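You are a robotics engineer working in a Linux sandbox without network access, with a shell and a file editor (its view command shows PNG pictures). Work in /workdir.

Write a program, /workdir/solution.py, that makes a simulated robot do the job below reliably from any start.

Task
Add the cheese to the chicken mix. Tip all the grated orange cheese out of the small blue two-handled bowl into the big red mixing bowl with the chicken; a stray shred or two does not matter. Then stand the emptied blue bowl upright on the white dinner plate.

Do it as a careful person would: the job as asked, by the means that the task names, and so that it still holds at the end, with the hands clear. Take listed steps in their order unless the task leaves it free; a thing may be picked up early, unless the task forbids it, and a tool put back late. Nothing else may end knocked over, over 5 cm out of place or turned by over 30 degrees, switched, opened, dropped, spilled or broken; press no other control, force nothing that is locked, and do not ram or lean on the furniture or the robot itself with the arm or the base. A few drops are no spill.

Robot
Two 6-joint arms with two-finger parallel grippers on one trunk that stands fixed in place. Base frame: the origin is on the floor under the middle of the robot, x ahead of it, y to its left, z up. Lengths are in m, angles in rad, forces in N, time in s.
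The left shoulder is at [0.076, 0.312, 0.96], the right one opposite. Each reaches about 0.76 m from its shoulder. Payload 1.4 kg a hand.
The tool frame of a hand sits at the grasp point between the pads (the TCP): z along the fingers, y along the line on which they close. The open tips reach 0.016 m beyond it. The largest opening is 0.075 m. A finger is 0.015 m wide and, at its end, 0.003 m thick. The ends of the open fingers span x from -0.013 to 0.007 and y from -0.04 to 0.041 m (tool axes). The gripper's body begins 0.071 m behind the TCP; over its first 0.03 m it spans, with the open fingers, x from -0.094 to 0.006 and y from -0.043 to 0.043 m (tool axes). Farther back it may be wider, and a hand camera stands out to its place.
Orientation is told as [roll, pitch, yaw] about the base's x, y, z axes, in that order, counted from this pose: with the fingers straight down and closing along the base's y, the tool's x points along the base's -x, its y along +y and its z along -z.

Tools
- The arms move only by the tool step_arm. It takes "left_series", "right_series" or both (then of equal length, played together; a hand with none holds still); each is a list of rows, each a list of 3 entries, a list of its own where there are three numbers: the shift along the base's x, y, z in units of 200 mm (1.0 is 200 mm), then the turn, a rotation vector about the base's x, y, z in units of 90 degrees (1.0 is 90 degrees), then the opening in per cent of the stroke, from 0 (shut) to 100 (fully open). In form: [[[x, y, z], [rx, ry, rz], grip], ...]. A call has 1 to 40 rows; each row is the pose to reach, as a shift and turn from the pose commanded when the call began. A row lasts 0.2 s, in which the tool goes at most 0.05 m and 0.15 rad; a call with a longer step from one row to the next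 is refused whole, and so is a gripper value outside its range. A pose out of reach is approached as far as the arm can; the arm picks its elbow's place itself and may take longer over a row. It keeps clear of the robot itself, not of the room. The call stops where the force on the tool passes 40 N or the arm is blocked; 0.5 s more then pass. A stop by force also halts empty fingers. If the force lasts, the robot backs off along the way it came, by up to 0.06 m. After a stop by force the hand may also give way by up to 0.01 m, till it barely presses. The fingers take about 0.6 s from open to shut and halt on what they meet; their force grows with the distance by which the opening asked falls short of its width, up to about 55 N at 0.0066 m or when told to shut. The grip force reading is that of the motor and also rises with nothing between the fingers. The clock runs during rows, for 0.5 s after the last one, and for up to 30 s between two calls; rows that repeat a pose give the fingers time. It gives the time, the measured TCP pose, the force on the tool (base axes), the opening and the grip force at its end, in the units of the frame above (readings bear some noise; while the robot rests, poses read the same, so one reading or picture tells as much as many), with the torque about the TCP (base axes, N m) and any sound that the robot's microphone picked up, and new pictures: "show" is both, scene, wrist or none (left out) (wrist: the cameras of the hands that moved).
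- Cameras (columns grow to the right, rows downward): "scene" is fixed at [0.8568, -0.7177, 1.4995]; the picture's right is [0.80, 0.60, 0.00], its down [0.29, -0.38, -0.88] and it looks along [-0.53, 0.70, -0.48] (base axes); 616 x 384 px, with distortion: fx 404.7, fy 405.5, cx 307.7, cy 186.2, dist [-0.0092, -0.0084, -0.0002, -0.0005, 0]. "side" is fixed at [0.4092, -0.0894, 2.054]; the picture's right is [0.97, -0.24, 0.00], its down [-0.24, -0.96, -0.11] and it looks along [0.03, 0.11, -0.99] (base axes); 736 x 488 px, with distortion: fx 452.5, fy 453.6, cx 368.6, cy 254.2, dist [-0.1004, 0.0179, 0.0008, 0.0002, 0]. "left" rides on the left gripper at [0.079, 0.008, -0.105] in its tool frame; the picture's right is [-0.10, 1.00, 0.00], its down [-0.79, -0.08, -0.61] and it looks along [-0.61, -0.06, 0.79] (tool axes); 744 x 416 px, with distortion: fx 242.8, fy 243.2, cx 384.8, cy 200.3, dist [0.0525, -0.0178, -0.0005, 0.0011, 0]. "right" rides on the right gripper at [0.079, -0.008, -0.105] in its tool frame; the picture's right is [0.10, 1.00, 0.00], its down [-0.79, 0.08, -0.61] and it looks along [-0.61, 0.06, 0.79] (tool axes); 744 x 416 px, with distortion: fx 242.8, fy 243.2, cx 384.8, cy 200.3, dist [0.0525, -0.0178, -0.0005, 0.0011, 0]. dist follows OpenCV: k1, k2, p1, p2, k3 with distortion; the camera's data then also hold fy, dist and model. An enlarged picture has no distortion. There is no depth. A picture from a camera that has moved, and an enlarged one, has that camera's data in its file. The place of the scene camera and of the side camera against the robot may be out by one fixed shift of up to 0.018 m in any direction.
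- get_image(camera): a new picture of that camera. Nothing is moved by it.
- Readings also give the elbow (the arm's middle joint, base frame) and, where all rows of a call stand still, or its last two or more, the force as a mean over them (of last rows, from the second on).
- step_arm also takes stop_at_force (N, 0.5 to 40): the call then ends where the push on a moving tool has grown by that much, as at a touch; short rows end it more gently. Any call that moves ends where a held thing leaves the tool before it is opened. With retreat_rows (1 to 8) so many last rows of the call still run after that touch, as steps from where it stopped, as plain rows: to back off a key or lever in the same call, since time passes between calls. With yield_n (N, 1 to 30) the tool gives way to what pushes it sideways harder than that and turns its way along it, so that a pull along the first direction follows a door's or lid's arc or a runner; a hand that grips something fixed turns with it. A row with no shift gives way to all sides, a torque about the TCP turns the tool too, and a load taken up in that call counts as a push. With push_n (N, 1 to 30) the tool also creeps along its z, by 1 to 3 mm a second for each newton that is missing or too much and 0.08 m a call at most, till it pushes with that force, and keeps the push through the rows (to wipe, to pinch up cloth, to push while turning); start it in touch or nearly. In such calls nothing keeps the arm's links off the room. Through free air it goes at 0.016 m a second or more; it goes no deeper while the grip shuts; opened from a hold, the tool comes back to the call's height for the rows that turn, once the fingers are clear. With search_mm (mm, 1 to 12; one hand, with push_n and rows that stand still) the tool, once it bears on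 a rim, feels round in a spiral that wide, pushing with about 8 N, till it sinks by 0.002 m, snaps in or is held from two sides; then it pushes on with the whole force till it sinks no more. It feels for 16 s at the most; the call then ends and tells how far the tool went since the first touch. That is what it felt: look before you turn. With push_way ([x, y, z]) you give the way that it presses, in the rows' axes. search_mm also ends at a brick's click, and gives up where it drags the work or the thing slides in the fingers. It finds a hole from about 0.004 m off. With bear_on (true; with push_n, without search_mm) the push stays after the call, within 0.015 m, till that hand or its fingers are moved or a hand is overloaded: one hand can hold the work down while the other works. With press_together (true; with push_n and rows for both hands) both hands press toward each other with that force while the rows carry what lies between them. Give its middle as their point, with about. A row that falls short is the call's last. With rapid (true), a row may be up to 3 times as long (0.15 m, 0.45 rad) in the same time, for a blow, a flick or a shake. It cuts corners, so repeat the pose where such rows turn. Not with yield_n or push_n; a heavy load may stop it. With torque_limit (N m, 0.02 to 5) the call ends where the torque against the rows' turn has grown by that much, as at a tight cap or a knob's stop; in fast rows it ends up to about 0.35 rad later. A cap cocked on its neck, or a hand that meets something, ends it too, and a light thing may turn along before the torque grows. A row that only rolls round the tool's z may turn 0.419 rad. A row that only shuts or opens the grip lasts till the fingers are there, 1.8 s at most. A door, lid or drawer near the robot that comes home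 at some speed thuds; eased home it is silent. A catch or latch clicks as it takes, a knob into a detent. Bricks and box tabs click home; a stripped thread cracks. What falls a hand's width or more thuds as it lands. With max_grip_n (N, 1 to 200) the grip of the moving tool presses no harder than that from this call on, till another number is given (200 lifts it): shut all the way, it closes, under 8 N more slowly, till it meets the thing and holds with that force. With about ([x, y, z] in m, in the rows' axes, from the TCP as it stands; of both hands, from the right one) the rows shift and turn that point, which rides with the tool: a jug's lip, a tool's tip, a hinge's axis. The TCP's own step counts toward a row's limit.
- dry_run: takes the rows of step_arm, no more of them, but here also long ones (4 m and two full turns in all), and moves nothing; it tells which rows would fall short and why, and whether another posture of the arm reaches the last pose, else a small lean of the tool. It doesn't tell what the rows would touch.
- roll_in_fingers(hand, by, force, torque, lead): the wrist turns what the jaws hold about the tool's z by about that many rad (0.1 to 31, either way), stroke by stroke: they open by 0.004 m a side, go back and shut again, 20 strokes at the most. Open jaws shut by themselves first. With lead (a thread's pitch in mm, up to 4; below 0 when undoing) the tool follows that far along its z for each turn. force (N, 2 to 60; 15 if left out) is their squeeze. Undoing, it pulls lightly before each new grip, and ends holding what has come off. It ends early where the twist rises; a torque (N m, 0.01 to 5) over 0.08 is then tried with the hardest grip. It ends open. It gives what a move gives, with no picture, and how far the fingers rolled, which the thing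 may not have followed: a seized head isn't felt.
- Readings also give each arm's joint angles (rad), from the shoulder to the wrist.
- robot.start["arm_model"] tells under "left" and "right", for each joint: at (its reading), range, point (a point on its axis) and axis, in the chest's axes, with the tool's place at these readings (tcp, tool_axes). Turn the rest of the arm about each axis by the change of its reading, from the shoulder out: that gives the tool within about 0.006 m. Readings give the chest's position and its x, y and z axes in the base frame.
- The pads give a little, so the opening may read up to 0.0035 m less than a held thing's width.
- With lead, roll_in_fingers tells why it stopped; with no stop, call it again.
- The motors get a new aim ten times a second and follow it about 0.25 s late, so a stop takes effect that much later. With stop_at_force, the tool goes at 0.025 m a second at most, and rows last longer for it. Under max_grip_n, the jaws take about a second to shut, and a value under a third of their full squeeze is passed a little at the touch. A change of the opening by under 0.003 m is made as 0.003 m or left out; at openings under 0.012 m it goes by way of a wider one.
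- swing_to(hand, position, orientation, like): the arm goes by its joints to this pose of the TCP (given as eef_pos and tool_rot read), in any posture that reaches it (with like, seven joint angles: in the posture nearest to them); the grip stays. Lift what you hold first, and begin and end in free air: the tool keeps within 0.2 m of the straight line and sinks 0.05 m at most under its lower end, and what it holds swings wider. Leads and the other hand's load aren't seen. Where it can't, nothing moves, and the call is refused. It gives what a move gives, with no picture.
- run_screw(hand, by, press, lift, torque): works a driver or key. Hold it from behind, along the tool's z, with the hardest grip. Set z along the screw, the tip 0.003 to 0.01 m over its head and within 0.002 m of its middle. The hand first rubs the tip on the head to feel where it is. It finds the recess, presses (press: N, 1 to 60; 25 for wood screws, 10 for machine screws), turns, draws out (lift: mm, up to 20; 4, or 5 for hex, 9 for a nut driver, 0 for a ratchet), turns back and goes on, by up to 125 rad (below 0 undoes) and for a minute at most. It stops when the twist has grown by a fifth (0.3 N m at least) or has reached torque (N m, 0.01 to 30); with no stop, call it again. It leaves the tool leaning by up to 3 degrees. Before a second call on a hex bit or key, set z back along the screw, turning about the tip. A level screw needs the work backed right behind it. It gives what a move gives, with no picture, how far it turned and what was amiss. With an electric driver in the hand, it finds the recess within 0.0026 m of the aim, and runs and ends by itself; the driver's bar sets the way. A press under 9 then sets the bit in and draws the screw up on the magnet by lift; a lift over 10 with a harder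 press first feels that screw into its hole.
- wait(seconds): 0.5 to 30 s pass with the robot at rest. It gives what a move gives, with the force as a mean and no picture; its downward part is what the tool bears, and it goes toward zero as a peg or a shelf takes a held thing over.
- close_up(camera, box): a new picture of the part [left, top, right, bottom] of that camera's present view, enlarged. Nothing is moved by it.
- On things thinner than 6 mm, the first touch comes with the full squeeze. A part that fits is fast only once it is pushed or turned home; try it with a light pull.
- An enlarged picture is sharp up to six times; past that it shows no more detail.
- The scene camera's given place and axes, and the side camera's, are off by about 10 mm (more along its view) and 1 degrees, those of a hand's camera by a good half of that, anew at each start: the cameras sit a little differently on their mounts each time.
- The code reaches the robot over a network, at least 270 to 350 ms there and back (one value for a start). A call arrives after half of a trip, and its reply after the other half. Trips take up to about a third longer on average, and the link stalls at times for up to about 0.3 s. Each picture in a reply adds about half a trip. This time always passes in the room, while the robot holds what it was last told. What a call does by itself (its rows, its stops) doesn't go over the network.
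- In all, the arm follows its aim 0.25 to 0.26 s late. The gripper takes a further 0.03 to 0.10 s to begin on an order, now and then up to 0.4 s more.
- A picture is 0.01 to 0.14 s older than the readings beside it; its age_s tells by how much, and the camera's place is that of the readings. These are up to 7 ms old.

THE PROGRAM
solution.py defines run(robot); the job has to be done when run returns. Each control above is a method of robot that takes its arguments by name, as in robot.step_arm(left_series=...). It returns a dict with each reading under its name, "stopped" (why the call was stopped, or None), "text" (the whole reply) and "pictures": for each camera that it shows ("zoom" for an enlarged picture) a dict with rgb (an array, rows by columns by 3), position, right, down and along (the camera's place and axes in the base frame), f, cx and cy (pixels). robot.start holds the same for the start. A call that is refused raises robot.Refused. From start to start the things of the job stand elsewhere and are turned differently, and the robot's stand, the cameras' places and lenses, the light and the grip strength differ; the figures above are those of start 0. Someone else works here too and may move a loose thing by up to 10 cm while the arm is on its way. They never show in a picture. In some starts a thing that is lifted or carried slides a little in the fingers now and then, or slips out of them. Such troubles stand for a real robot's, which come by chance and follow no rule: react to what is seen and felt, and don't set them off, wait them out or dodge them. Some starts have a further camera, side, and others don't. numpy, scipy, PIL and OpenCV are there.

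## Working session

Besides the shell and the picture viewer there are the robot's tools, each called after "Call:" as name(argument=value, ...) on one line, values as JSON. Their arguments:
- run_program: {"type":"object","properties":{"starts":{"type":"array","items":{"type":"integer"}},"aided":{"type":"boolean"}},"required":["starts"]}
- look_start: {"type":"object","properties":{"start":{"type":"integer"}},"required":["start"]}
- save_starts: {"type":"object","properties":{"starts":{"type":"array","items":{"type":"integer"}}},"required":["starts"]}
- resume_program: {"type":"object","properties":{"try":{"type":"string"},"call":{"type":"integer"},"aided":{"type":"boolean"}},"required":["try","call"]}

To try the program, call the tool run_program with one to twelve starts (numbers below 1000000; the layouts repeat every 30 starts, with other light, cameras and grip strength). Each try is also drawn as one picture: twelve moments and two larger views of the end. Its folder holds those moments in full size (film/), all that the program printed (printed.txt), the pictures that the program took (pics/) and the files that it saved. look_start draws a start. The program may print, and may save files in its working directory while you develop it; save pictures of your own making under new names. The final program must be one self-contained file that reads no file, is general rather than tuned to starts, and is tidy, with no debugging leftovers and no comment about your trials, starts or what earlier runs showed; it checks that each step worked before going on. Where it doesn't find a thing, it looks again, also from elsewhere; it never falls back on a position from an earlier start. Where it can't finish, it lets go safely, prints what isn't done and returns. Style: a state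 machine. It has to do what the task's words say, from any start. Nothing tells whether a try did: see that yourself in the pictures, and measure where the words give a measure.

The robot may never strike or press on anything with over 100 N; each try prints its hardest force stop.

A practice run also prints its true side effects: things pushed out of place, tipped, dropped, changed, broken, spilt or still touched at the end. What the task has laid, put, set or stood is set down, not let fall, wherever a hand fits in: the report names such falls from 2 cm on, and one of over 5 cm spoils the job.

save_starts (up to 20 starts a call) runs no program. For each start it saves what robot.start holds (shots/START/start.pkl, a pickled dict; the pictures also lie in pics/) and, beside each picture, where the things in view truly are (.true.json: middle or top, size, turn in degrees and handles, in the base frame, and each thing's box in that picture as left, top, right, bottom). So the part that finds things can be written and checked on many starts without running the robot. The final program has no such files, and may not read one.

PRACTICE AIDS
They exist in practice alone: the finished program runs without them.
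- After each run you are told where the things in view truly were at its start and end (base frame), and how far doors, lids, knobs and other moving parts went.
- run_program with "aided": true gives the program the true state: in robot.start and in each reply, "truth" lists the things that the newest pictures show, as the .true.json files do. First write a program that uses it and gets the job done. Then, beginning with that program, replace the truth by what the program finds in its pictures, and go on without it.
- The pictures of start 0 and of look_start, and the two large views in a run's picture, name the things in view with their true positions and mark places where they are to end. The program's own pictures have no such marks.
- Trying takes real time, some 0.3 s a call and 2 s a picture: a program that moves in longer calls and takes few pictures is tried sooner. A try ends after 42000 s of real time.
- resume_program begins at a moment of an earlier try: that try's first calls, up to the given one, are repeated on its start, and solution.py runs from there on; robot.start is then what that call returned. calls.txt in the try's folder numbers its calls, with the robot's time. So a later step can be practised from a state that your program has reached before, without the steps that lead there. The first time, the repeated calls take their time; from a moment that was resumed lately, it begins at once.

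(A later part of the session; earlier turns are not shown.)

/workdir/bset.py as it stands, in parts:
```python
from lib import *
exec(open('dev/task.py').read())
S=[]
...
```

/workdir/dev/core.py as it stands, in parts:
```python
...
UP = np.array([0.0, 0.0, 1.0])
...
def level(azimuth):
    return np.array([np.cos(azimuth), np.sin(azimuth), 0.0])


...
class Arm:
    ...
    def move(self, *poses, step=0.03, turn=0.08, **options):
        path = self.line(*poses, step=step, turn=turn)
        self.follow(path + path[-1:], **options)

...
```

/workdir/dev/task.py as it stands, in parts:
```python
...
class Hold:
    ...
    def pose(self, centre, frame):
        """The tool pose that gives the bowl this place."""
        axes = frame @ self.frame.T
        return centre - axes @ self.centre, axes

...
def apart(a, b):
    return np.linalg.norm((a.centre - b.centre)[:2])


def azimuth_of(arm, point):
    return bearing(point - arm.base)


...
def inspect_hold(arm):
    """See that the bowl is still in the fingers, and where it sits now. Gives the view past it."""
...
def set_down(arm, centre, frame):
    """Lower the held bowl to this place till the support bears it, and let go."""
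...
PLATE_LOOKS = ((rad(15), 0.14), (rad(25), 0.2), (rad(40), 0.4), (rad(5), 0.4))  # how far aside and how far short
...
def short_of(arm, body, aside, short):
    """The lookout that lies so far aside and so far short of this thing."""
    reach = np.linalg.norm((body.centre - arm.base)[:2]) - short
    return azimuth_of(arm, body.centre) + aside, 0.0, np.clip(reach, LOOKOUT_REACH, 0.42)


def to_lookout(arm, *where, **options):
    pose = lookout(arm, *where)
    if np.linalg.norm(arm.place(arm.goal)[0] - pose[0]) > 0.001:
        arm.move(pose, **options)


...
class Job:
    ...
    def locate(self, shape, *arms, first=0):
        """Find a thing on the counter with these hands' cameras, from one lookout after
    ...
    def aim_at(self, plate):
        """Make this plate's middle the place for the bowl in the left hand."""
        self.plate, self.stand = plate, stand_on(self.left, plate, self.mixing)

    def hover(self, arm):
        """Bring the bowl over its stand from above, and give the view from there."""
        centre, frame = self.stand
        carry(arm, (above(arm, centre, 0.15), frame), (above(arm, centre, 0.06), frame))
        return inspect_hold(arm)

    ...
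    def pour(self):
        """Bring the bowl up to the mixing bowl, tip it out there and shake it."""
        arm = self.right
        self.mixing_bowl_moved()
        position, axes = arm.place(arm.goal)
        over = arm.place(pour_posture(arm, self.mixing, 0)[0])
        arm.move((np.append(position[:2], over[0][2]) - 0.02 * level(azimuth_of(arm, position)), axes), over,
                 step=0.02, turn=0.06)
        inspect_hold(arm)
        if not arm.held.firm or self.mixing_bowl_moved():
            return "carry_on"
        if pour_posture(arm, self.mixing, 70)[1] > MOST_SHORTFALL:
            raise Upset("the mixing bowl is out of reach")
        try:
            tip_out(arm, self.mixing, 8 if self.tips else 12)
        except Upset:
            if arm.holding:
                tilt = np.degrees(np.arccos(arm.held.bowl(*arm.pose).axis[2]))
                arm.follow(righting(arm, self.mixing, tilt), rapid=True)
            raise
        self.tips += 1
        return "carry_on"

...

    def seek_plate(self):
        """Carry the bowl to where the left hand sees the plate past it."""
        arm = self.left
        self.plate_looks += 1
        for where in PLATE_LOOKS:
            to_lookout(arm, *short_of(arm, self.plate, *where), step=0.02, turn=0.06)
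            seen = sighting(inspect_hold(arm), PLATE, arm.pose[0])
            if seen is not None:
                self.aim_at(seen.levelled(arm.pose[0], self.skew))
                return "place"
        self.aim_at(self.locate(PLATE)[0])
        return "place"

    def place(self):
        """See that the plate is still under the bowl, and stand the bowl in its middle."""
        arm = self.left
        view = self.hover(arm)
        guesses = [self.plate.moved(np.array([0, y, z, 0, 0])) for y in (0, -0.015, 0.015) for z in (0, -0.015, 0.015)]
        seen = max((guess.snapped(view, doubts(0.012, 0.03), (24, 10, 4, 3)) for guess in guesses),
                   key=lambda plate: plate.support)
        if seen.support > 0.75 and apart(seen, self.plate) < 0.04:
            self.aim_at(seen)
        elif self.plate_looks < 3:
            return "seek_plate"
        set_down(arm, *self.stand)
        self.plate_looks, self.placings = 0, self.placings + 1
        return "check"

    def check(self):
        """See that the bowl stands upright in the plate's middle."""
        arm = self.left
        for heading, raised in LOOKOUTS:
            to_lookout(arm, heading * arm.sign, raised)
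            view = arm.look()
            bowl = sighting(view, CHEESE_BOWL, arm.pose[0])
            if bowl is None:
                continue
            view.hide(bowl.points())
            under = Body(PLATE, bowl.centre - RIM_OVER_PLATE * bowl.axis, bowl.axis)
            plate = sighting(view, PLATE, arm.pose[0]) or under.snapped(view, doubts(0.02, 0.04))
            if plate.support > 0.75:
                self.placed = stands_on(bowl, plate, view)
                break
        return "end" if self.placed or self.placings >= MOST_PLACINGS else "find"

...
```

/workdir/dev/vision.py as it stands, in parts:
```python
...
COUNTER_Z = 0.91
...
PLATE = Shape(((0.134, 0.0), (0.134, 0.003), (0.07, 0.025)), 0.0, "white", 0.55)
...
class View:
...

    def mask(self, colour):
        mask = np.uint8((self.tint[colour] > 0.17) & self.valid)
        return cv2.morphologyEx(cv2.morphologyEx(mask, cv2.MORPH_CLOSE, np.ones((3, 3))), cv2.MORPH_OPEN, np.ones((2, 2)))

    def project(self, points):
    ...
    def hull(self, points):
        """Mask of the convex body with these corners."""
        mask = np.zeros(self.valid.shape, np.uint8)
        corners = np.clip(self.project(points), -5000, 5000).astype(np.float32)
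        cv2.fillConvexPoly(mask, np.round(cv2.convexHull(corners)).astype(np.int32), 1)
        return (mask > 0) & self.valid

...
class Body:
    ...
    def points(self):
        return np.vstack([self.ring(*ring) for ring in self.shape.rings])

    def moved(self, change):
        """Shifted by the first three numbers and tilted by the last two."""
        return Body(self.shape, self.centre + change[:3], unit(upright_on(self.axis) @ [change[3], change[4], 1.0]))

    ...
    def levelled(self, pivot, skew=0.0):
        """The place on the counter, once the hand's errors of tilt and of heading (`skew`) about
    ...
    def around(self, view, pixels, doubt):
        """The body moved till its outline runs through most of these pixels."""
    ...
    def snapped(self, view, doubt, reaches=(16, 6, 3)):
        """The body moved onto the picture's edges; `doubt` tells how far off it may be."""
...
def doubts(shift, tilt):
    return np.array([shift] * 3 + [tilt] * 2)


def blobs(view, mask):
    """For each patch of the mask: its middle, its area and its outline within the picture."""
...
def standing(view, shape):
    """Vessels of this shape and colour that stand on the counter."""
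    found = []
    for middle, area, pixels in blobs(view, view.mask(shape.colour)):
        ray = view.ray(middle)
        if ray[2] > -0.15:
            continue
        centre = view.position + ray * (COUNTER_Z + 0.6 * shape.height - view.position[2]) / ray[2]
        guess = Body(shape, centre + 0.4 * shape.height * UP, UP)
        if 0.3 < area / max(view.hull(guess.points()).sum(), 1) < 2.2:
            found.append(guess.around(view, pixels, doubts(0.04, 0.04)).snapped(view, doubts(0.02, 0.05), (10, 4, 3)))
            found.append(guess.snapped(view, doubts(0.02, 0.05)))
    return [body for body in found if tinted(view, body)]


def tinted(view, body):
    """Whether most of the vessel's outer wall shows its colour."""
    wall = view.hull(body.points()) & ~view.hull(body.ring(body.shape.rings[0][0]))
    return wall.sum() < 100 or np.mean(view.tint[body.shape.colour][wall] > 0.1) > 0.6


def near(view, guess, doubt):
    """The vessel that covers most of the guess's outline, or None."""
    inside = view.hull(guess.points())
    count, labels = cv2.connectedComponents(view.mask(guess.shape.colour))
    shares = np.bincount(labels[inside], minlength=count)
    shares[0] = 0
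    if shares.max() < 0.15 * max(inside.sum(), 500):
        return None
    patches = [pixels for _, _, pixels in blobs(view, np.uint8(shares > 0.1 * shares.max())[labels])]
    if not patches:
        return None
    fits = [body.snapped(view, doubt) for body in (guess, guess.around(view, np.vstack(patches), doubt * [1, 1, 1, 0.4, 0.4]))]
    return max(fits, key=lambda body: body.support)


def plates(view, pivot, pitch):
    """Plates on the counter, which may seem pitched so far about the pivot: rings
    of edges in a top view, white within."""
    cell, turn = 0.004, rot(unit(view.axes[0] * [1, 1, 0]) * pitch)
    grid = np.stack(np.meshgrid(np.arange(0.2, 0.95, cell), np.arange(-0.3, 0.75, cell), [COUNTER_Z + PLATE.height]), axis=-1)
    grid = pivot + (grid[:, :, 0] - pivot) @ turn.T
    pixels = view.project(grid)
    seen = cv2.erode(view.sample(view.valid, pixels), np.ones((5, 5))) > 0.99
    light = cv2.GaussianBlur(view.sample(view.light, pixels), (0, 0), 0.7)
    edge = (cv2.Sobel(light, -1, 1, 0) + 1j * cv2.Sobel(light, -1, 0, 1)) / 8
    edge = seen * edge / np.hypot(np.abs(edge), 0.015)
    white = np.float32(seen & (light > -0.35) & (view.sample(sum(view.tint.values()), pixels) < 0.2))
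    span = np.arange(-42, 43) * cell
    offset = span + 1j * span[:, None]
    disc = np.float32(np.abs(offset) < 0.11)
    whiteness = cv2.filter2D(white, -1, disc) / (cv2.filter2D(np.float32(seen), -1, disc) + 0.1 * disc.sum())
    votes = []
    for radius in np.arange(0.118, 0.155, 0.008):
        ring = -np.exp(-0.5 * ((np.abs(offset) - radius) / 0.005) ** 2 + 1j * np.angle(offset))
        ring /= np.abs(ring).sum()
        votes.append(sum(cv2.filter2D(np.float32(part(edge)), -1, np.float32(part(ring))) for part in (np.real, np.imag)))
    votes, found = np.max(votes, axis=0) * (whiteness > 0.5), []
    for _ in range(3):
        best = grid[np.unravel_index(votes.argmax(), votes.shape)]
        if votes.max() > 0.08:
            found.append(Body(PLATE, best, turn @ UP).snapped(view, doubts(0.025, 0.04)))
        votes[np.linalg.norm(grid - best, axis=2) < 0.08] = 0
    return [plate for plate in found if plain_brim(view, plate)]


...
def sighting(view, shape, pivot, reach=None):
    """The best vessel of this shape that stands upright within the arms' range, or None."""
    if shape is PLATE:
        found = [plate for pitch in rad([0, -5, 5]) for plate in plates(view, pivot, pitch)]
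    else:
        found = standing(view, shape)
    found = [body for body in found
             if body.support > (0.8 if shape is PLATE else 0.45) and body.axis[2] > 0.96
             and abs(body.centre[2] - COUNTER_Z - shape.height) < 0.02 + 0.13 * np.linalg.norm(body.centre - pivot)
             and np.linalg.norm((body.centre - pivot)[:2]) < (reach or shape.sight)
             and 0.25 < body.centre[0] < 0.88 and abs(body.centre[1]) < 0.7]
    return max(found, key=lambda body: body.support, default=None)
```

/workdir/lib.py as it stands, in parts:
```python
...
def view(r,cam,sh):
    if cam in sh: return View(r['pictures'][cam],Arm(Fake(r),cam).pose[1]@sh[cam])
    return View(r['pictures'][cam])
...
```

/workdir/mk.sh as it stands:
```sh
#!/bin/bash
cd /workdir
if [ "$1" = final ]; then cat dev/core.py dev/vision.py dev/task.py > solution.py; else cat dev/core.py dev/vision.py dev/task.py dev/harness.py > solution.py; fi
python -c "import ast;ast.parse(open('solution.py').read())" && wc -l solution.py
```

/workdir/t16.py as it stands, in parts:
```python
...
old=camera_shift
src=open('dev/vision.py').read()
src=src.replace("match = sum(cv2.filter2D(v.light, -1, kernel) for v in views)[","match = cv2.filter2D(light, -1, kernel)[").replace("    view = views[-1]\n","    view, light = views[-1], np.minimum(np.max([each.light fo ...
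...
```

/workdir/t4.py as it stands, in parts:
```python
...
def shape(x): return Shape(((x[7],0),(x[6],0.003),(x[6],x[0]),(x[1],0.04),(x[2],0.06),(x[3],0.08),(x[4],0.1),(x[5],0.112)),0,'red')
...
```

View /workdir/view/a.png

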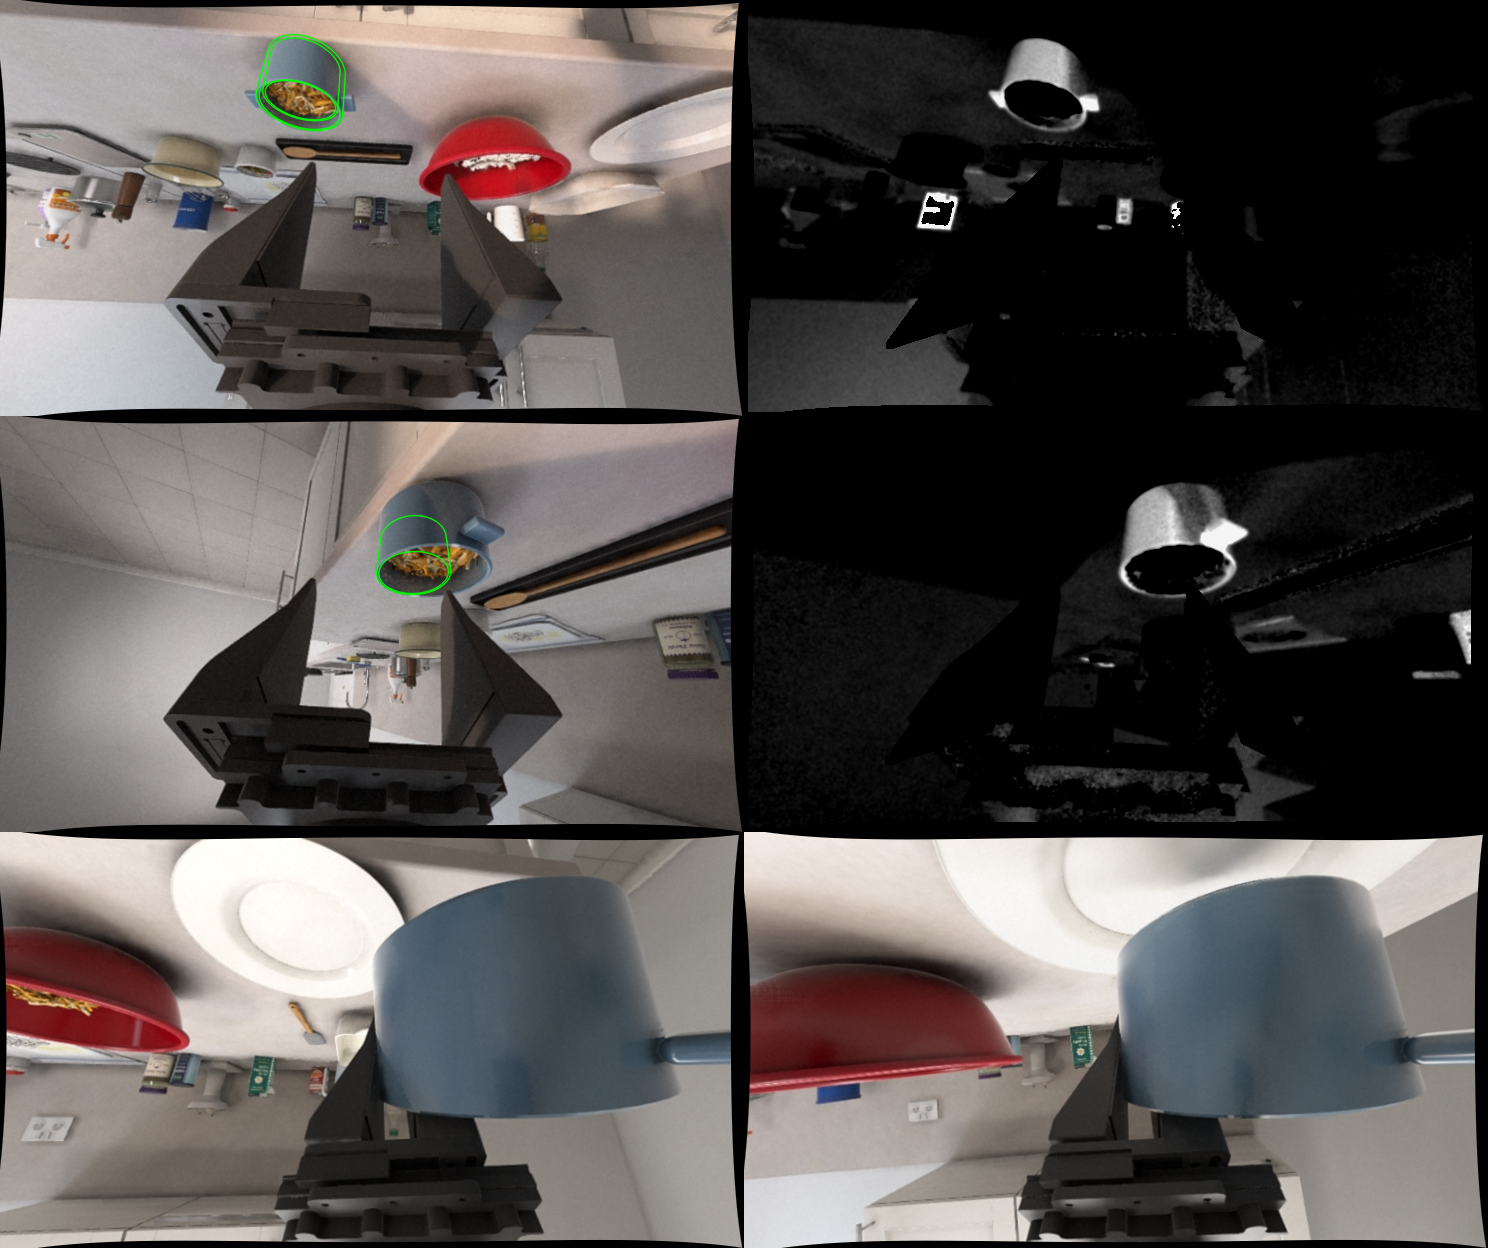

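```bash
cd /workdir && python - <<'E'
s=open('dev/vision.py').read()
s=s.replace('''    def mask(self, colour):
        mask = np.uint8((self.tint[colour] > 0.17) & self.valid)
        return cv2.morphologyEx(cv2.morphologyEx(mask, cv2.MORPH_CLOSE, np.ones((3, 3))), cv2.MORPH_OPEN, np.ones((2, 2)))
''','''    def masks(self, colour):
        """Where this colour is strong, and where it is at least faint, as in a light of the opposite tint."""
        for least in (0.17, 0.1):
            mask = cv2.morphologyEx(np.uint8((self.tint[colour] > least) & self.valid), cv2.MORPH_CLOSE, np.ones((3, 3)))
            yield cv2.morphologyEx(mask, cv2.MORPH_OPEN, np.ones((2, 2)))
''')
s=s.replace('''    for middle, area, pixels in blobs(view, view.mask(shape.colour)):
        ray = view.ray(middle)
        if ray[2] > -0.15:
            continue
''','''    for middle, area, pixels in (blob for mask in view.masks(shape.colour) for blob in blobs(view, mask)):
        ray = view.ray(middle)
        if ray[2] > -0.15:
            continue
''')
a=s.index('def near('); b=s.index('def plates(')
s=s[:a]+'''def near(view, guess, doubt):
    """The vessel that covers most of the guess's outline, or None."""
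    inside, fits = view.hull(guess.points()), []
    for mask in view.masks(guess.shape.colour):
        count, labels = cv2.connectedComponents(mask)
        shares = np.bincount(labels[inside], minlength=count)
        shares[0] = 0
        patches = [pixels for _, _, pixels in blobs(view, np.uint8(shares > 0.1 * shares.max())[labels])]
        if patches and shares.max() > 0.15 * max(inside.sum(), 500):
            fits.append(guess.around(view, np.vstack(patches), doubt * [1, 1, 1, 0.4, 0.4]))
    if not fits:
        return None
    return max((body.snapped(view, doubt) for body in [guess] + fits), key=lambda body: body.support)


'''+s[b:]
s=s.replace("np.mean(view.tint[body.shape.colour][wall] > 0.1) > 0.6","np.mean(view.tint[body.shape.colour][wall] > 0.08) > 0.55")
s=s.replace('''    return max(found, key=lambda body: body.support, default=None)''','''    return max(found, default=None,
               key=lambda body: body.support - 2 * abs(body.levelled(pivot).centre[2] - COUNTER_Z - shape.height))''')
open('dev/vision.py','w').write(s)
s=open('dev/task.py').read()
s=s.replace('''        arm.move((np.append(position[:2], over[0][2]) - 0.02 * level(azimuth_of(arm, position)), axes), over,
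                 step=0.02, turn=0.06)
''','''        raised = position + max(over[0][2] - position[2], 0) * UP - 0.02 * level(azimuth_of(arm, position))
        arm.move((raised, axes), over, step=0.02, turn=0.06)
''')
open('dev/task.py','w').write(s)
E
grep -n "\.mask(" dev/*.py; python bset.py; time python btest.py | head -9; for d in runs/022*; do echo $d; grep -A12 -m1 "== .* seek_plate" $d/detail.txt | grep -E "inspect_hold|aim_at" | sed -E 's/c \[.*err/err/; s/stand.*//; s/white at.*sup/sup/' | head -4 | tr '\n' '|' | tr -s ' '; echo; done
```

```text
Counter({'far': 121, 'near': 76, 'other': 62, 'scene': 30, 'side': 30})
far 121 found 121 err med 21 max 42 sup [0.52 0.78 0.83] t 0.50
   missed []
   bad []
near 76 found 76 err med 8 max 26 sup [0.74 0.77 0.81] t 0.32
   missed []
   bad []
other 62 found 0 err med 0 max 0 sup [1. 1. 1.] t 0.33
   bad []
scene 30 found 20 err med 42 max 133 sup [0.77 0.8  0.86] t 0.40
runs/022_start13
 66 inspect_hold l err [11 5 -7] tilt 6| 68 inspect_hold l err [10 1 -5] tilt 8| 68 aim_at sup 0.95 err [-2 -4 -9] skew 6.9 | 70 inspect_hold l err [15 5 -6] tilt 2|
runs/022_start15
 63 inspect_hold l err [8 5 1] tilt 13| 63 aim_at sup 0.95 err [ 1 2 -2] skew -0.3 | 65 inspect_hold l err [8 3 4] tilt 1| 65 aim_at sup 0.91 err [6 5 4] skew -0.3 |
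runs/022_start16
 67 inspect_hold l err [ 6 7 18] tilt 17| 67 aim_at sup 0.91 err [ 2 8 17] skew 3.2 | 69 inspect_hold l err [ 5 0 24] tilt 1| 71 inspect_hold l err [ 6 9 17] tilt 17|
runs/022_start17
 76 inspect_hold l err [ 5 2 -2] tilt 15| 76 aim_at sup 0.91 err [7 5 2] skew 0.6 | 78 inspect_hold l err [ 6 3 -1] tilt 2| 78 aim_at sup 0.87 err [ 9 -2 -2] skew 0.6 |
runs/022_start19
 84 inspect_hold l err [ 5 1 -1] tilt 17| 84 aim_at sup 0.94 err [3 2 2] skew 0.1 | 86 inspect_hold l err [ 5 3 -1] tilt 2| 86 aim_at sup 0.88 err [ 5 0 -3] skew 0.1 |
runs/022_start26
 100 inspect_hold l err [4 3 0] tilt 14| 100 aim_at sup 0.91 err [ 2 0 -1] skew 1.8 | 102 inspect_hold l err [7 4 0] tilt 2| 102 aim_at sup 0.94 err [ 4 0 -2] skew 1.8 |
runs/022_start27
 64 inspect_hold l err [6 2 1] tilt 13| 64 aim_at sup 0.93 err [4 2 3] skew -0.4 | 66 inspect_hold l err [6 0 3] tilt 1| 66 aim_at sup 0.89 err [4 0 3] skew -0.4 |
runs/022_start28
 75 inspect_hold l err [6 6 5] tilt 20| 75 aim_at sup 0.94 err [2 5 6] skew 1.1 | 77 inspect_hold l err [6 0 9] tilt 2| 77 aim_at sup 0.87 err [8 4 9] skew 1.1 |
real	1m15.906s
user	2m19.468s
sys	0m0.465s
```

```bash
cd /workdir && python - <<'E'
s=open('dev/task.py').read()
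a=s.index('    def seek_plate(self)'); b=s.index('    def check(self)')
s=s[:a]+'''    def seek_plate(self):
        """Carry the bowl to where the left hand sees the plate past it."""
        arm = self.left
        for where in PLATE_LOOKS:
            to_lookout(arm, *short_of(arm, self.plate, *where), step=0.02, turn=0.06)
            seen = sighting(inspect_hold(arm), PLATE, arm.pose[0])
            if seen is not None:
                plate = seen.levelled(arm.pose[0], self.skew)
                break
        else:
            plate = self.locate(PLATE)[0]
        self.plate_looks = self.plate_looks + 1 if apart(plate, self.plate) < 0.02 else 1
        self.aim_at(plate)
        return "place"

    def place(self):
        """See that the plate is under the bowl, or that two looks have found it at the
        same place, and stand the bowl in its middle."""
        arm = self.left
        view = self.hover(arm)
        guesses = [self.plate.moved(np.array([0, 0, z, 0, 0])) for z in (0, -0.015, 0.015)]
        seen = max((guess.snapped(view, doubts(0.012, 0.03), (24, 10, 4, 3)) for guess in guesses),
                   key=lambda plate: plate.support)
        if seen.support > 0.75 and apart(seen, self.plate) < 0.03:
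            self.aim_at(seen)
        elif self.plate_looks < 2:
            return "seek_plate"
        set_down(arm, *self.stand)
        self.plate_looks, self.placings = 0, self.placings + 1
        return "check"

'''+s[b:]
open('dev/task.py','w').write(s)
E
./mk.sh
```

```text
1260 solution.py
```

Call:
run_program(starts=[30,31,32,33,34,35,36,37,38,39], aided=true)

```text
start 30: the program ran to its end; ended at 174 s after 73 calls; force stops 0; side effects: none; picture: runs/023_start30/film.png
truly, at the start (base frame, m): cheese bowl middle [0.476, -0.298, 0.946], turned -141.0 degrees; mixing bowl middle [0.57, 0.02, 0.966], turned -90.0 degrees; dinner plate middle [0.52, 0.32, 0.922], turned -90.0 degrees; spoon rest middle [0.687, -0.285, 0.917], turned -89.0 degrees; wooden spoon middle [0.687, -0.295, 0.922], turned -89.0 degrees; right pan cupboard door middle [0.409, -0.453, 0.511], turned to 0.0 degrees (shut 0.0, open 108.0); top worktop unit drawer middle [0.608, 0.42, 0.78], slid to 0.0 (shut 0.0, open 0.475)
truly, at the end (base frame, m): cheese bowl middle [0.521, 0.319, 0.952], turned 55.0 degrees; mixing bowl middle [0.57, 0.02, 0.966], turned -90.0 degrees; dinner plate middle [0.52, 0.32, 0.922], turned -90.0 degrees
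truly, parts that move: right pan cupboard door turns from 0 (shut) to 108 (open) degrees: 0 at the start, 0 to 0 on the way, 0 at the end; top worktop unit drawer slides from 0 (shut) to 475 (open) mm: 0 at the start, 0 to 0 on the way, 0 at the end; second worktop unit drawer slides from 0 (shut) to 475 (open) mm: 0 at the start, 0 to 0 on the way, 0 at the end
states prepare survey find pick pour inspect hand_over withdraw seek_plate place check

start 31: the program ran to its end; ended at 170 s after 75 calls; force stops 0; side effects: none; picture: runs/023_start31/film.png
truly, at the start (base frame, m): cheese bowl middle [0.502, -0.35, 0.946], turned 67.0 degrees; mixing bowl middle [0.62, -0.08, 0.966], turned -90.0 degrees; dinner plate middle [0.552, 0.291, 0.922], turned 83.0 degrees; top worktop unit drawer middle [0.658, 0.32, 0.78], slid to 0.0 (shut 0.0, open 0.475); right pan cupboard door middle [0.459, -0.553, 0.511], turned to 0.0 degrees (shut 0.0, open 108.0); second worktop unit drawer middle [0.658, 0.32, 0.636], slid to 0.0 (shut 0.0, open 0.475)
truly, at the end (base frame, m): cheese bowl middle [0.556, 0.286, 0.952], turned -115.0 degrees; mixing bowl middle [0.62, -0.08, 0.966], turned -90.0 degrees; dinner plate middle [0.552, 0.291, 0.922], turned 83.0 degrees
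truly, parts that move: top worktop unit drawer slides from 0 (shut) to 475 (open) mm: 0 at the start, 0 to 0 on the way, 0 at the end; right pan cupboard door turns from 0 (shut) to 108 (open) degrees: 0 at the start, 0 to 0 on the way, 0 at the end; second worktop unit drawer slides from 0 (shut) to 475 (open) mm: 0 at the start, 0 to 0 on the way, 0 at the end
states prepare survey find pick pour inspect hand_over withdraw seek_plate place check

start 32: the program ran to its end; ended at 175 s after 75 calls; force stops 0; side effects: none; picture: runs/023_start32/film.png
truly, at the start (base frame, m): cheese bowl middle [0.538, -0.37, 0.946], turned 34.0 degrees; mixing bowl middle [0.67, -0.08, 0.966], turned -90.0 degrees; dinner plate middle [0.586, 0.235, 0.922], turned 177.0 degrees; top worktop unit drawer middle [0.708, 0.32, 0.78], slid to 0.0 (shut 0.0, open 0.475); right pan cupboard door middle [0.509, -0.553, 0.511], turned to 0.0 degrees (shut 0.0, open 108.0)
truly, at the end (base frame, m): cheese bowl middle [0.588, 0.228, 0.952], turned -132.0 degrees; mixing bowl middle [0.67, -0.08, 0.966], turned -90.0 degrees; dinner plate middle [0.586, 0.235, 0.922], turned 177.0 degrees
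truly, parts that move: top worktop unit drawer slides from 0 (shut) to 475 (open) mm: 0 at the start, 0 to 0 on the way, 0 at the end; right pan cupboard door turns from 0 (shut) to 108 (open) degrees: 0 at the start, 0 to 0 on the way, 0 at the end; second worktop unit drawer slides from 0 (shut) to 475 (open) mm: 0 at the start, 0 to 0 on the way, 0 at the end
states prepare survey find pick pour inspect hand_over withdraw seek_plate place check

start 33: the program ran to its end; ended at 186 s after 83 calls; force stops 0; side effects: none; picture: runs/023_start33/film.png
truly, at the start (base frame, m): cheese bowl middle [0.455, -0.303, 0.946], turned 172.0 degrees; mixing bowl middle [0.57, 0.02, 0.966], turned -90.0 degrees; dinner plate middle [0.501, 0.382, 0.922], turned -179.0 degrees; wooden spoon middle [0.687, -0.295, 0.922], turned -89.0 degrees; right pan cupboard door middle [0.409, -0.453, 0.511], turned to 0.0 degrees (shut 0.0, open 108.0); spoon rest middle [0.687, -0.285, 0.917], turned -89.0 degrees; top worktop unit drawer middle [0.608, 0.42, 0.78], slid to 0.0 (shut 0.0, open 0.475)
truly, at the end (base frame, m): cheese bowl middle [0.505, 0.381, 0.952], turned -69.0 degrees; mixing bowl middle [0.57, 0.02, 0.966], turned -90.0 degrees; dinner plate middle [0.501, 0.382, 0.922], turned -179.0 degrees
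truly, parts that move: right pan cupboard door turns from 0 (shut) to 108 (open) degrees: 0 at the start, 0 to 0 on the way, 0 at the end; top worktop unit drawer slides from 0 (shut) to 475 (open) mm: 0 at the start, 0 to 0 on the way, 0 at the end; second worktop unit drawer slides from 0 (shut) to 475 (open) mm: 0 at the start, 0 to 0 on the way, 0 at the end
states prepare survey find pick pour inspect hand_over withdraw seek_plate place check

start 34: the program ran to its end; ended at 178 s after 77 calls; force stops 0; side effects: none; picture: runs/023_start34/film.png
truly, at the start (base frame, m): cheese bowl middle [0.523, -0.341, 0.946], turned -168.0 degrees; mixing bowl middle [0.67, 0.02, 0.966], turned -90.0 degrees; dinner plate middle [0.588, 0.344, 0.922], turned -9.0 degrees; top worktop unit drawer middle [0.708, 0.42, 0.78], slid to 0.0 (shut 0.0, open 0.475)
truly, at the end (base frame, m): cheese bowl middle [0.59, 0.339, 0.952], turned 53.0 degrees; mixing bowl middle [0.67, 0.02, 0.966], turned -90.0 degrees; dinner plate middle [0.588, 0.344, 0.922], turned -9.0 degrees
truly, parts that move: top worktop unit drawer slides from 0 (shut) to 475 (open) mm: 0 at the start, 0 to 0 on the way, 0 at the end; right pan cupboard door turns from 0 (shut) to 108 (open) degrees: 0 at the start, 0 to 0 on the way, 0 at the end; second worktop unit drawer slides from 0 (shut) to 475 (open) mm: 0 at the start, 0 to 0 on the way, 0 at the end
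states prepare survey find pick pour inspect hand_over withdraw seek_plate place check

start 35: the program ran to its end; ended at 275 s after 129 calls; force stops 0; side effects: none; picture: runs/023_start35/film.png
truly, at the start (base frame, m): cheese bowl middle [0.543, -0.324, 0.946], turned -170.0 degrees; mixing bowl middle [0.57, -0.03, 0.966], turned -90.0 degrees; dinner plate middle [0.491, 0.279, 0.922], turned -169.0 degrees; spoon rest middle [0.687, -0.335, 0.917], turned -89.0 degrees; wooden spoon middle [0.687, -0.345, 0.922], turned -89.0 degrees; right pan cupboard door middle [0.409, -0.503, 0.511], turned to 0.0 degrees (shut 0.0, open 108.0); left pan cupboard door middle [0.409, -0.077, 0.511], turned to 0.0 degrees (shut 0.0, open 108.0)
truly, at the end (base frame, m): cheese bowl middle [0.495, 0.273, 0.952], turned 50.0 degrees; mixing bowl middle [0.57, -0.03, 0.966], turned -90.0 degrees; dinner plate middle [0.491, 0.279, 0.922], turned -169.0 degrees
truly, parts that move: right pan cupboard door turns from 0 (shut) to 108 (open) degrees: 0 at the start, 0 to 0 on the way, 0 at the end; left pan cupboard door turns from 0 (shut) to 108 (open) degrees: 0 at the start, 0 to 0 on the way, 0 at the end; top worktop unit drawer slides from 0 (shut) to 475 (open) mm: 0 at the start, 0 to 0 on the way, 0 at the end; second worktop unit drawer slides from 0 (shut) to 475 (open) mm: 0 at the start, 0 to 0 on the way, 0 at the end
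   !! 25 step_arm stopped in row 23 (right hand): the held thing left the tool; the commanded pose is now the measured one []
pick: stopped in row 23 (right hand): the held thing left the tool; the commanded pose is now the measured one
   !! 51 step_arm stopped in row 17 (right hand): the held thing left the tool; the commanded pose is now the measured one []
pick: stopped in row 17 (right hand): the held thing left the tool; the commanded pose is now the measured one
states prepare survey find pick recover find pick recover find pick pour inspect hand_over withdraw seek_plate place check

start 36: the program ran to its end; ended at 184 s after 80 calls; force stops 0; side effects: none; picture: runs/023_start36/film.png
truly, at the start (base frame, m): cheese bowl middle [0.544, -0.261, 0.946], turned -82.0 degrees; mixing bowl middle [0.67, 0.02, 0.966], turned -90.0 degrees; dinner plate middle [0.591, 0.391, 0.922], turned -176.0 degrees; top worktop unit drawer middle [0.708, 0.42, 0.78], slid to 0.0 (shut 0.0, open 0.475)
truly, at the end (base frame, m): cheese bowl middle [0.592, 0.394, 0.952], turned 91.0 degrees; mixing bowl middle [0.67, 0.02, 0.966], turned -90.0 degrees; dinner plate middle [0.591, 0.391, 0.922], turned -176.0 degrees
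truly, parts that move: top worktop unit drawer slides from 0 (shut) to 475 (open) mm: 0 at the start, 0 to 0 on the way, 0 at the end; second worktop unit drawer slides from 0 (shut) to 475 (open) mm: 0 at the start, 0 to 0 on the way, 0 at the end
states prepare survey find pick pour inspect hand_over withdraw seek_plate place check

start 37: the program ran to its end; ended at 205 s after 92 calls; force stops 0; side effects: none; picture: runs/023_start37/film.png
truly, at the start (base frame, m): cheese bowl middle [0.577, -0.277, 0.946], turned -22.0 degrees; mixing bowl middle [0.67, 0.02, 0.966], turned -90.0 degrees; dinner plate middle [0.62, 0.32, 0.922], turned -90.0 degrees; spoon rest middle [0.787, -0.285, 0.917], turned -89.0 degrees; wooden spoon middle [0.787, -0.295, 0.922], turned -89.0 degrees; right pan cupboard door middle [0.509, -0.453, 0.511], turned to 0.0 degrees (shut 0.0, open 108.0); top worktop unit drawer middle [0.708, 0.42, 0.78], slid to 0.0 (shut 0.0, open 0.475)
truly, at the end (base frame, m): cheese bowl middle [0.621, 0.318, 0.952], turned 107.0 degrees; mixing bowl middle [0.67, 0.02, 0.966], turned -90.0 degrees; dinner plate middle [0.62, 0.32, 0.922], turned -90.0 degrees
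truly, parts that move: right pan cupboard door turns from 0 (shut) to 108 (open) degrees: 0 at the start, 0 to 0 on the way, 0 at the end; top worktop unit drawer slides from 0 (shut) to 475 (open) mm: 0 at the start, 0 to 0 on the way, 0 at the end; second worktop unit drawer slides from 0 (shut) to 475 (open) mm: 0 at the start, 0 to 0 on the way, 0 at the end
pick: the bowl is not where it was
states prepare survey find pick recover find pick pour inspect hand_over withdraw seek_plate place check

start 38: the program ran to its end; ended at 170 s after 75 calls; force stops 0; side effects: none; picture: runs/023_start38/film.png
truly, at the start (base frame, m): cheese bowl middle [0.609, -0.36, 0.946], turned -71.0 degrees; mixing bowl middle [0.72, -0.03, 0.966], turned -90.0 degrees; dinner plate middle [0.67, 0.27, 0.922], turned -90.0 degrees; top worktop unit drawer middle [0.758, 0.37, 0.78], slid to 0.0 (shut 0.0, open 0.475); second worktop unit drawer middle [0.758, 0.37, 0.636], slid to 0.0 (shut 0.0, open 0.475); right pan cupboard door middle [0.559, -0.503, 0.511], turned to 0.0 degrees (shut 0.0, open 108.0)
truly, at the end (base frame, m): cheese bowl middle [0.666, 0.266, 0.952], turned 106.0 degrees; mixing bowl middle [0.72, -0.03, 0.966], turned -90.0 degrees; dinner plate middle [0.67, 0.27, 0.922], turned -90.0 degrees
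truly, parts that move: top worktop unit drawer slides from 0 (shut) to 475 (open) mm: 0 at the start, 0 to 0 on the way, 0 at the end; second worktop unit drawer slides from 0 (shut) to 475 (open) mm: 0 at the start, 0 to 0 on the way, 0 at the end; right pan cupboard door turns from 0 (shut) to 108 (open) degrees: 0 at the start, 0 to 0 on the way, 0 at the end
states prepare survey find pick pour inspect hand_over withdraw seek_plate place check

start 39: the program ran to its end; ended at 181 s after 80 calls; force stops 0; side effects: none; picture: runs/023_start39/film.png
truly, at the start (base frame, m): cheese bowl middle [0.519, -0.322, 0.946], turned -67.0 degrees; mixing bowl middle [0.57, 0.02, 0.966], turned -90.0 degrees; dinner plate middle [0.479, 0.384, 0.922], turned -93.0 degrees; spoon rest middle [0.687, -0.285, 0.917], turned -89.0 degrees; wooden spoon middle [0.687, -0.295, 0.922], turned -89.0 degrees; right pan cupboard door middle [0.409, -0.453, 0.511], turned to 0.0 degrees (shut 0.0, open 108.0)
truly, at the end (base frame, m): cheese bowl middle [0.478, 0.379, 0.952], turned 112.0 degrees; mixing bowl middle [0.57, 0.02, 0.966], turned -90.0 degrees; dinner plate middle [0.479, 0.384, 0.922], turned -93.0 degrees
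truly, parts that move: right pan cupboard door turns from 0 (shut) to 108 (open) degrees: 0 at the start, 0 to 0 on the way, 0 at the end; top worktop unit drawer slides from 0 (shut) to 475 (open) mm: 0 at the start, 0 to 0 on the way, 0 at the end; second worktop unit drawer slides from 0 (shut) to 475 (open) mm: 0 at the start, 0 to 0 on the way, 0 at the end
states prepare survey find pick pour inspect hand_over withdraw seek_plate place check
```

```bash
cd /workdir; for d in runs/023*; do echo -n "$d: "; grep -E "cheese_in|stands_on" $d/detail.txt | sed -E 's/.*cheese_in/cheese/; s/.*stands_on \(([^,]*),.*/\1/' | tr '\n' ' '; grep -E "sight_mixing_bowl r" $d/detail.txt | sed 's/.*sup/red sup/' | tr '\n' ' '; grep -m1 skew $d/detail.txt | sed -E 's/.*(skew [^ ]*).*/\1/'; done; sed -n 12,75p runs/023_start35/detail.txt | cut -c1-150
```

```text
runs/023_start30: cheese 0.0 np.True_ red sup 0.86 err [-2 -2 -3] skew -0.2
runs/023_start31: cheese 0.0 np.True_ red sup 0.85 err [ -4  -2 -11] skew -0.6
runs/023_start32: cheese 0.0 np.True_ red sup 0.87 err [1 4 5] skew -0.3
runs/023_start33: cheese 0.0 np.True_ red sup 0.84 err [ 3 16 13] skew 1.9
runs/023_start34: cheese 0.0 np.True_ red sup 0.86 err [ 1 13 10] skew -0.2
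runs/023_start35: cheese 0.0 np.True_ red sup 0.85 err [  0 -18 -13] skew -2.7
runs/023_start36: cheese 0.0 np.True_ red sup 0.85 err [ 8 -1  3] skew 1.7
runs/023_start37: cheese 0.0 np.True_ red sup 0.85 err [-1 13 11] skew 0.7
runs/023_start38: cheese 0.0 np.True_ red sup 0.87 err [8 2 0] skew 1.8
runs/023_start39: cheese 2.394571686143931e-05 np.True_ red sup 0.84 err [ 3 -3  3] skew -1.7
   9 sight_mixing_bowl l red at [ 583  -23 1032] ax [-2. -1.] sup 0.86 err [14  9 10]
== 9 find t 18
   11 sighting blue at [ 545 -332  926] ax [ 4. -0.] sup 0.86 err [  0  -8 -55]
   11 locate blue at [ 565 -334  951] ax [ 4. -0.] sup 0.86 err [ 20 -10 -31]
== 11 pick t 22
   11 easiest_grip (array([-54.,  45.]), 'az -4', 'handles 95', 100.0)
   13 sighting blue at [ 545 -336  962] ax [5. 1.] sup 0.78 err [ -1 -12 -20]
   13 easiest_grip (array([-59.,  45.]), 'az -4', 'handles 95', 100.0)
   17 sight_bowl r blue at [ 545 -330  966] ax [ 5. -0.] sup 0.78 err [ -1  -6 -15] miss [-1  0  0]
   20 sight_bowl r blue at [ 551 -328  967] ax [ 6. -0.] sup 0.80 err [  4  -4 -14] miss [ 0 -1  1]
   24 inspect_hold r c [-5 55 28] depth 28 lean 46 side 1 open 9.3 W -1.0/0.0 err [  7  -4 -13] tilt 0
   !! 25 step_arm stopped in row 23 (right hand): the held thing left the tool; the commanded pose is now the measured one []
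pick: stopped in row 23 (right hand): the held thing left the tool; the commanded pose is now the measured one
== 26 recover t 52
   26 let_go r W 0.0 miss [0 0 0]
== 29 find t 61
   31 sighting None
   33 sighting blue at [ 446 -379  950] ax [5. 2.] sup 0.77 err [ -8 -27 -32]
   33 locate blue at [ 459 -376  964] ax [5. 2.] sup 0.77 err [  5 -25 -18]
== 33 pick t 70
   33 easiest_grip (array([-51.,  45.]), 'az -11', 'handles 105', 103.0)
   35 sighting blue at [ 445 -360  960] ax [ 6. -0.] sup 0.80 err [-10  -7 -21]
   35 easiest_grip (array([-54.,  45.]), 'az -9', 'handles 105', 103.0)
   39 sight_bowl r blue at [ 453 -355  964] ax [ 5. -1.] sup 0.76 err [ -2  -2 -18] miss [-1  0 -1]
   42 sight_bowl r blue at [ 453 -354  965] ax [ 6. -1.] sup 0.75 err [ -2   0 -17] miss [ 0  0 -1]
   45 sight_bowl r blue at [ 458 -355  966] ax [ 6. -1.] sup 0.77 err [  4  -2 -16] miss [0 0 1]
   50 inspect_hold r c [-6 55 31] depth 31 lean 44 side 0 open 9.6 W -1.2/0.0 err [  7  -1 -15] tilt 0
   !! 51 step_arm stopped in row 17 (right hand): the held thing left the tool; the commanded pose is now the measured one []
pick: stopped in row 17 (right hand): the held thing left the tool; the commanded pose is now the measured one
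== 52 recover t 105
   52 let_go r W 0.0 miss [0 0 0]
== 55 find t 113
   57 sighting blue at [ 414 -393  953] ax [4. 2.] sup 0.78 err [ -7 -25 -29]
   57 locate blue at [ 426 -392  963] ax [4. 2.] sup 0.78 err [  5 -24 -19]
== 57 pick t 117
   57 easiest_grip (array([-59.,  45.]), 'az -14', 'handles 100', 101.0)
   59 sighting blue at [ 417 -382  960] ax [5. 1.] sup 0.80 err [ -4 -13 -22]
   59 easiest_grip (array([-58.,  45.]), 'az -13', 'handles 100', 101.0)
   63 sight_bowl r blue at [ 421 -371  964] ax [ 6. -1.] sup 0.74 err [ -1   0 -18] miss [-1 -2  1]
   66 sight_bowl r blue at [ 422 -371  964] ax [ 5. -1.] sup 0.75 err [  0  -1 -17] miss [ 1 -1  0]
   71 sight_bowl r blue at [ 427 -371  966] ax [ 6. -1.] sup 0.81 err [  5   0 -16] miss [-1  0 -2]
   75 inspect_hold r c [-5 56 27] depth 27 lean 45 side 0 open 9.0 W -0.2/0.0 err [  8  -1 -15] tilt 0
== 76 carry_on t 154
   77 inspect_hold r c [-1 57 26] depth 26 lean 40 side 1 open 6.9 W 7.0/7.3 err [  8   0 -14] tilt 3
== 77 pour t 155
   78 sighting red at [ 592  -26 1040] ax [-2. -1.] sup 0.85 err [24  5 18]
   78 sight_mixing_bowl l red at [ 587  -26 1028] ax [-2. -1.] sup 0.85 err [19  5  6]
   78 mixing_bowl_moved (False, 'red at [ 575  -46 1009] ax [5. 2.] sup 0.85 err [  0 -18 -13]')
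   80 inspect_hold r c [-1 57 27] depth 27 lean 42 side 1 open 6.9 W 7.0/7.3 err [ 11  -2 -11] tilt 3
   81 sighting red at [ 592  -25 1040] ax [-3. -1.] sup 0.84 err [25  6 18]
   81 sight_mixing_bowl l red at [ 586  -25 1027] ax [-3. -1.] sup 0.84 err [19  6  5]
   81 mixing_bowl_moved (False, 'red at [ 575  -46 1009] ax [5. 2.] sup 0.85 err [  0 -18 -13]')
   81 righting 130 short [0.0, 0.0, 0.0]
== 82 carry_on t 174
   83 inspect_hold r c [-3 55 27] depth 27 lean 40 side 0 open 6.9 W 3.8/4.2 err [  9  -6 -13] tilt 12
== 83 inspect t 175
   87 cheese_in 0.0
== 88 carry_on t 188
   89 inspect_hold r c [-2 55 28] depth 28 lean 37 side 0 open 6.3 W 4.6/4.2 err [ 20  -3 -19] tilt 78
== 89 hand_over t 189
   91 inspect_hold r c [-1 55 27] depth 27 lean 39 side 1 open 6.3 W 4.8/4.2 err [  8 -16 -10] tilt 29
   96 sight_bowl l blue at [ 257   -4 1149] ax [-29.  -1.] sup 0.68 err [  0 -18  18] miss [ 2  1 -4]
   100 sight_bowl l blue at [ 252    2 1147] ax [-28.  -1.] sup 0.65 err [ -5 -12  17] miss [ 0  0 -1]
   105 sight_bowl l blue at [ 250    3 1147] ax [-29.  -1.] sup 0.62 err [ -7 -11  17] miss [ 0 -1 -1]
```

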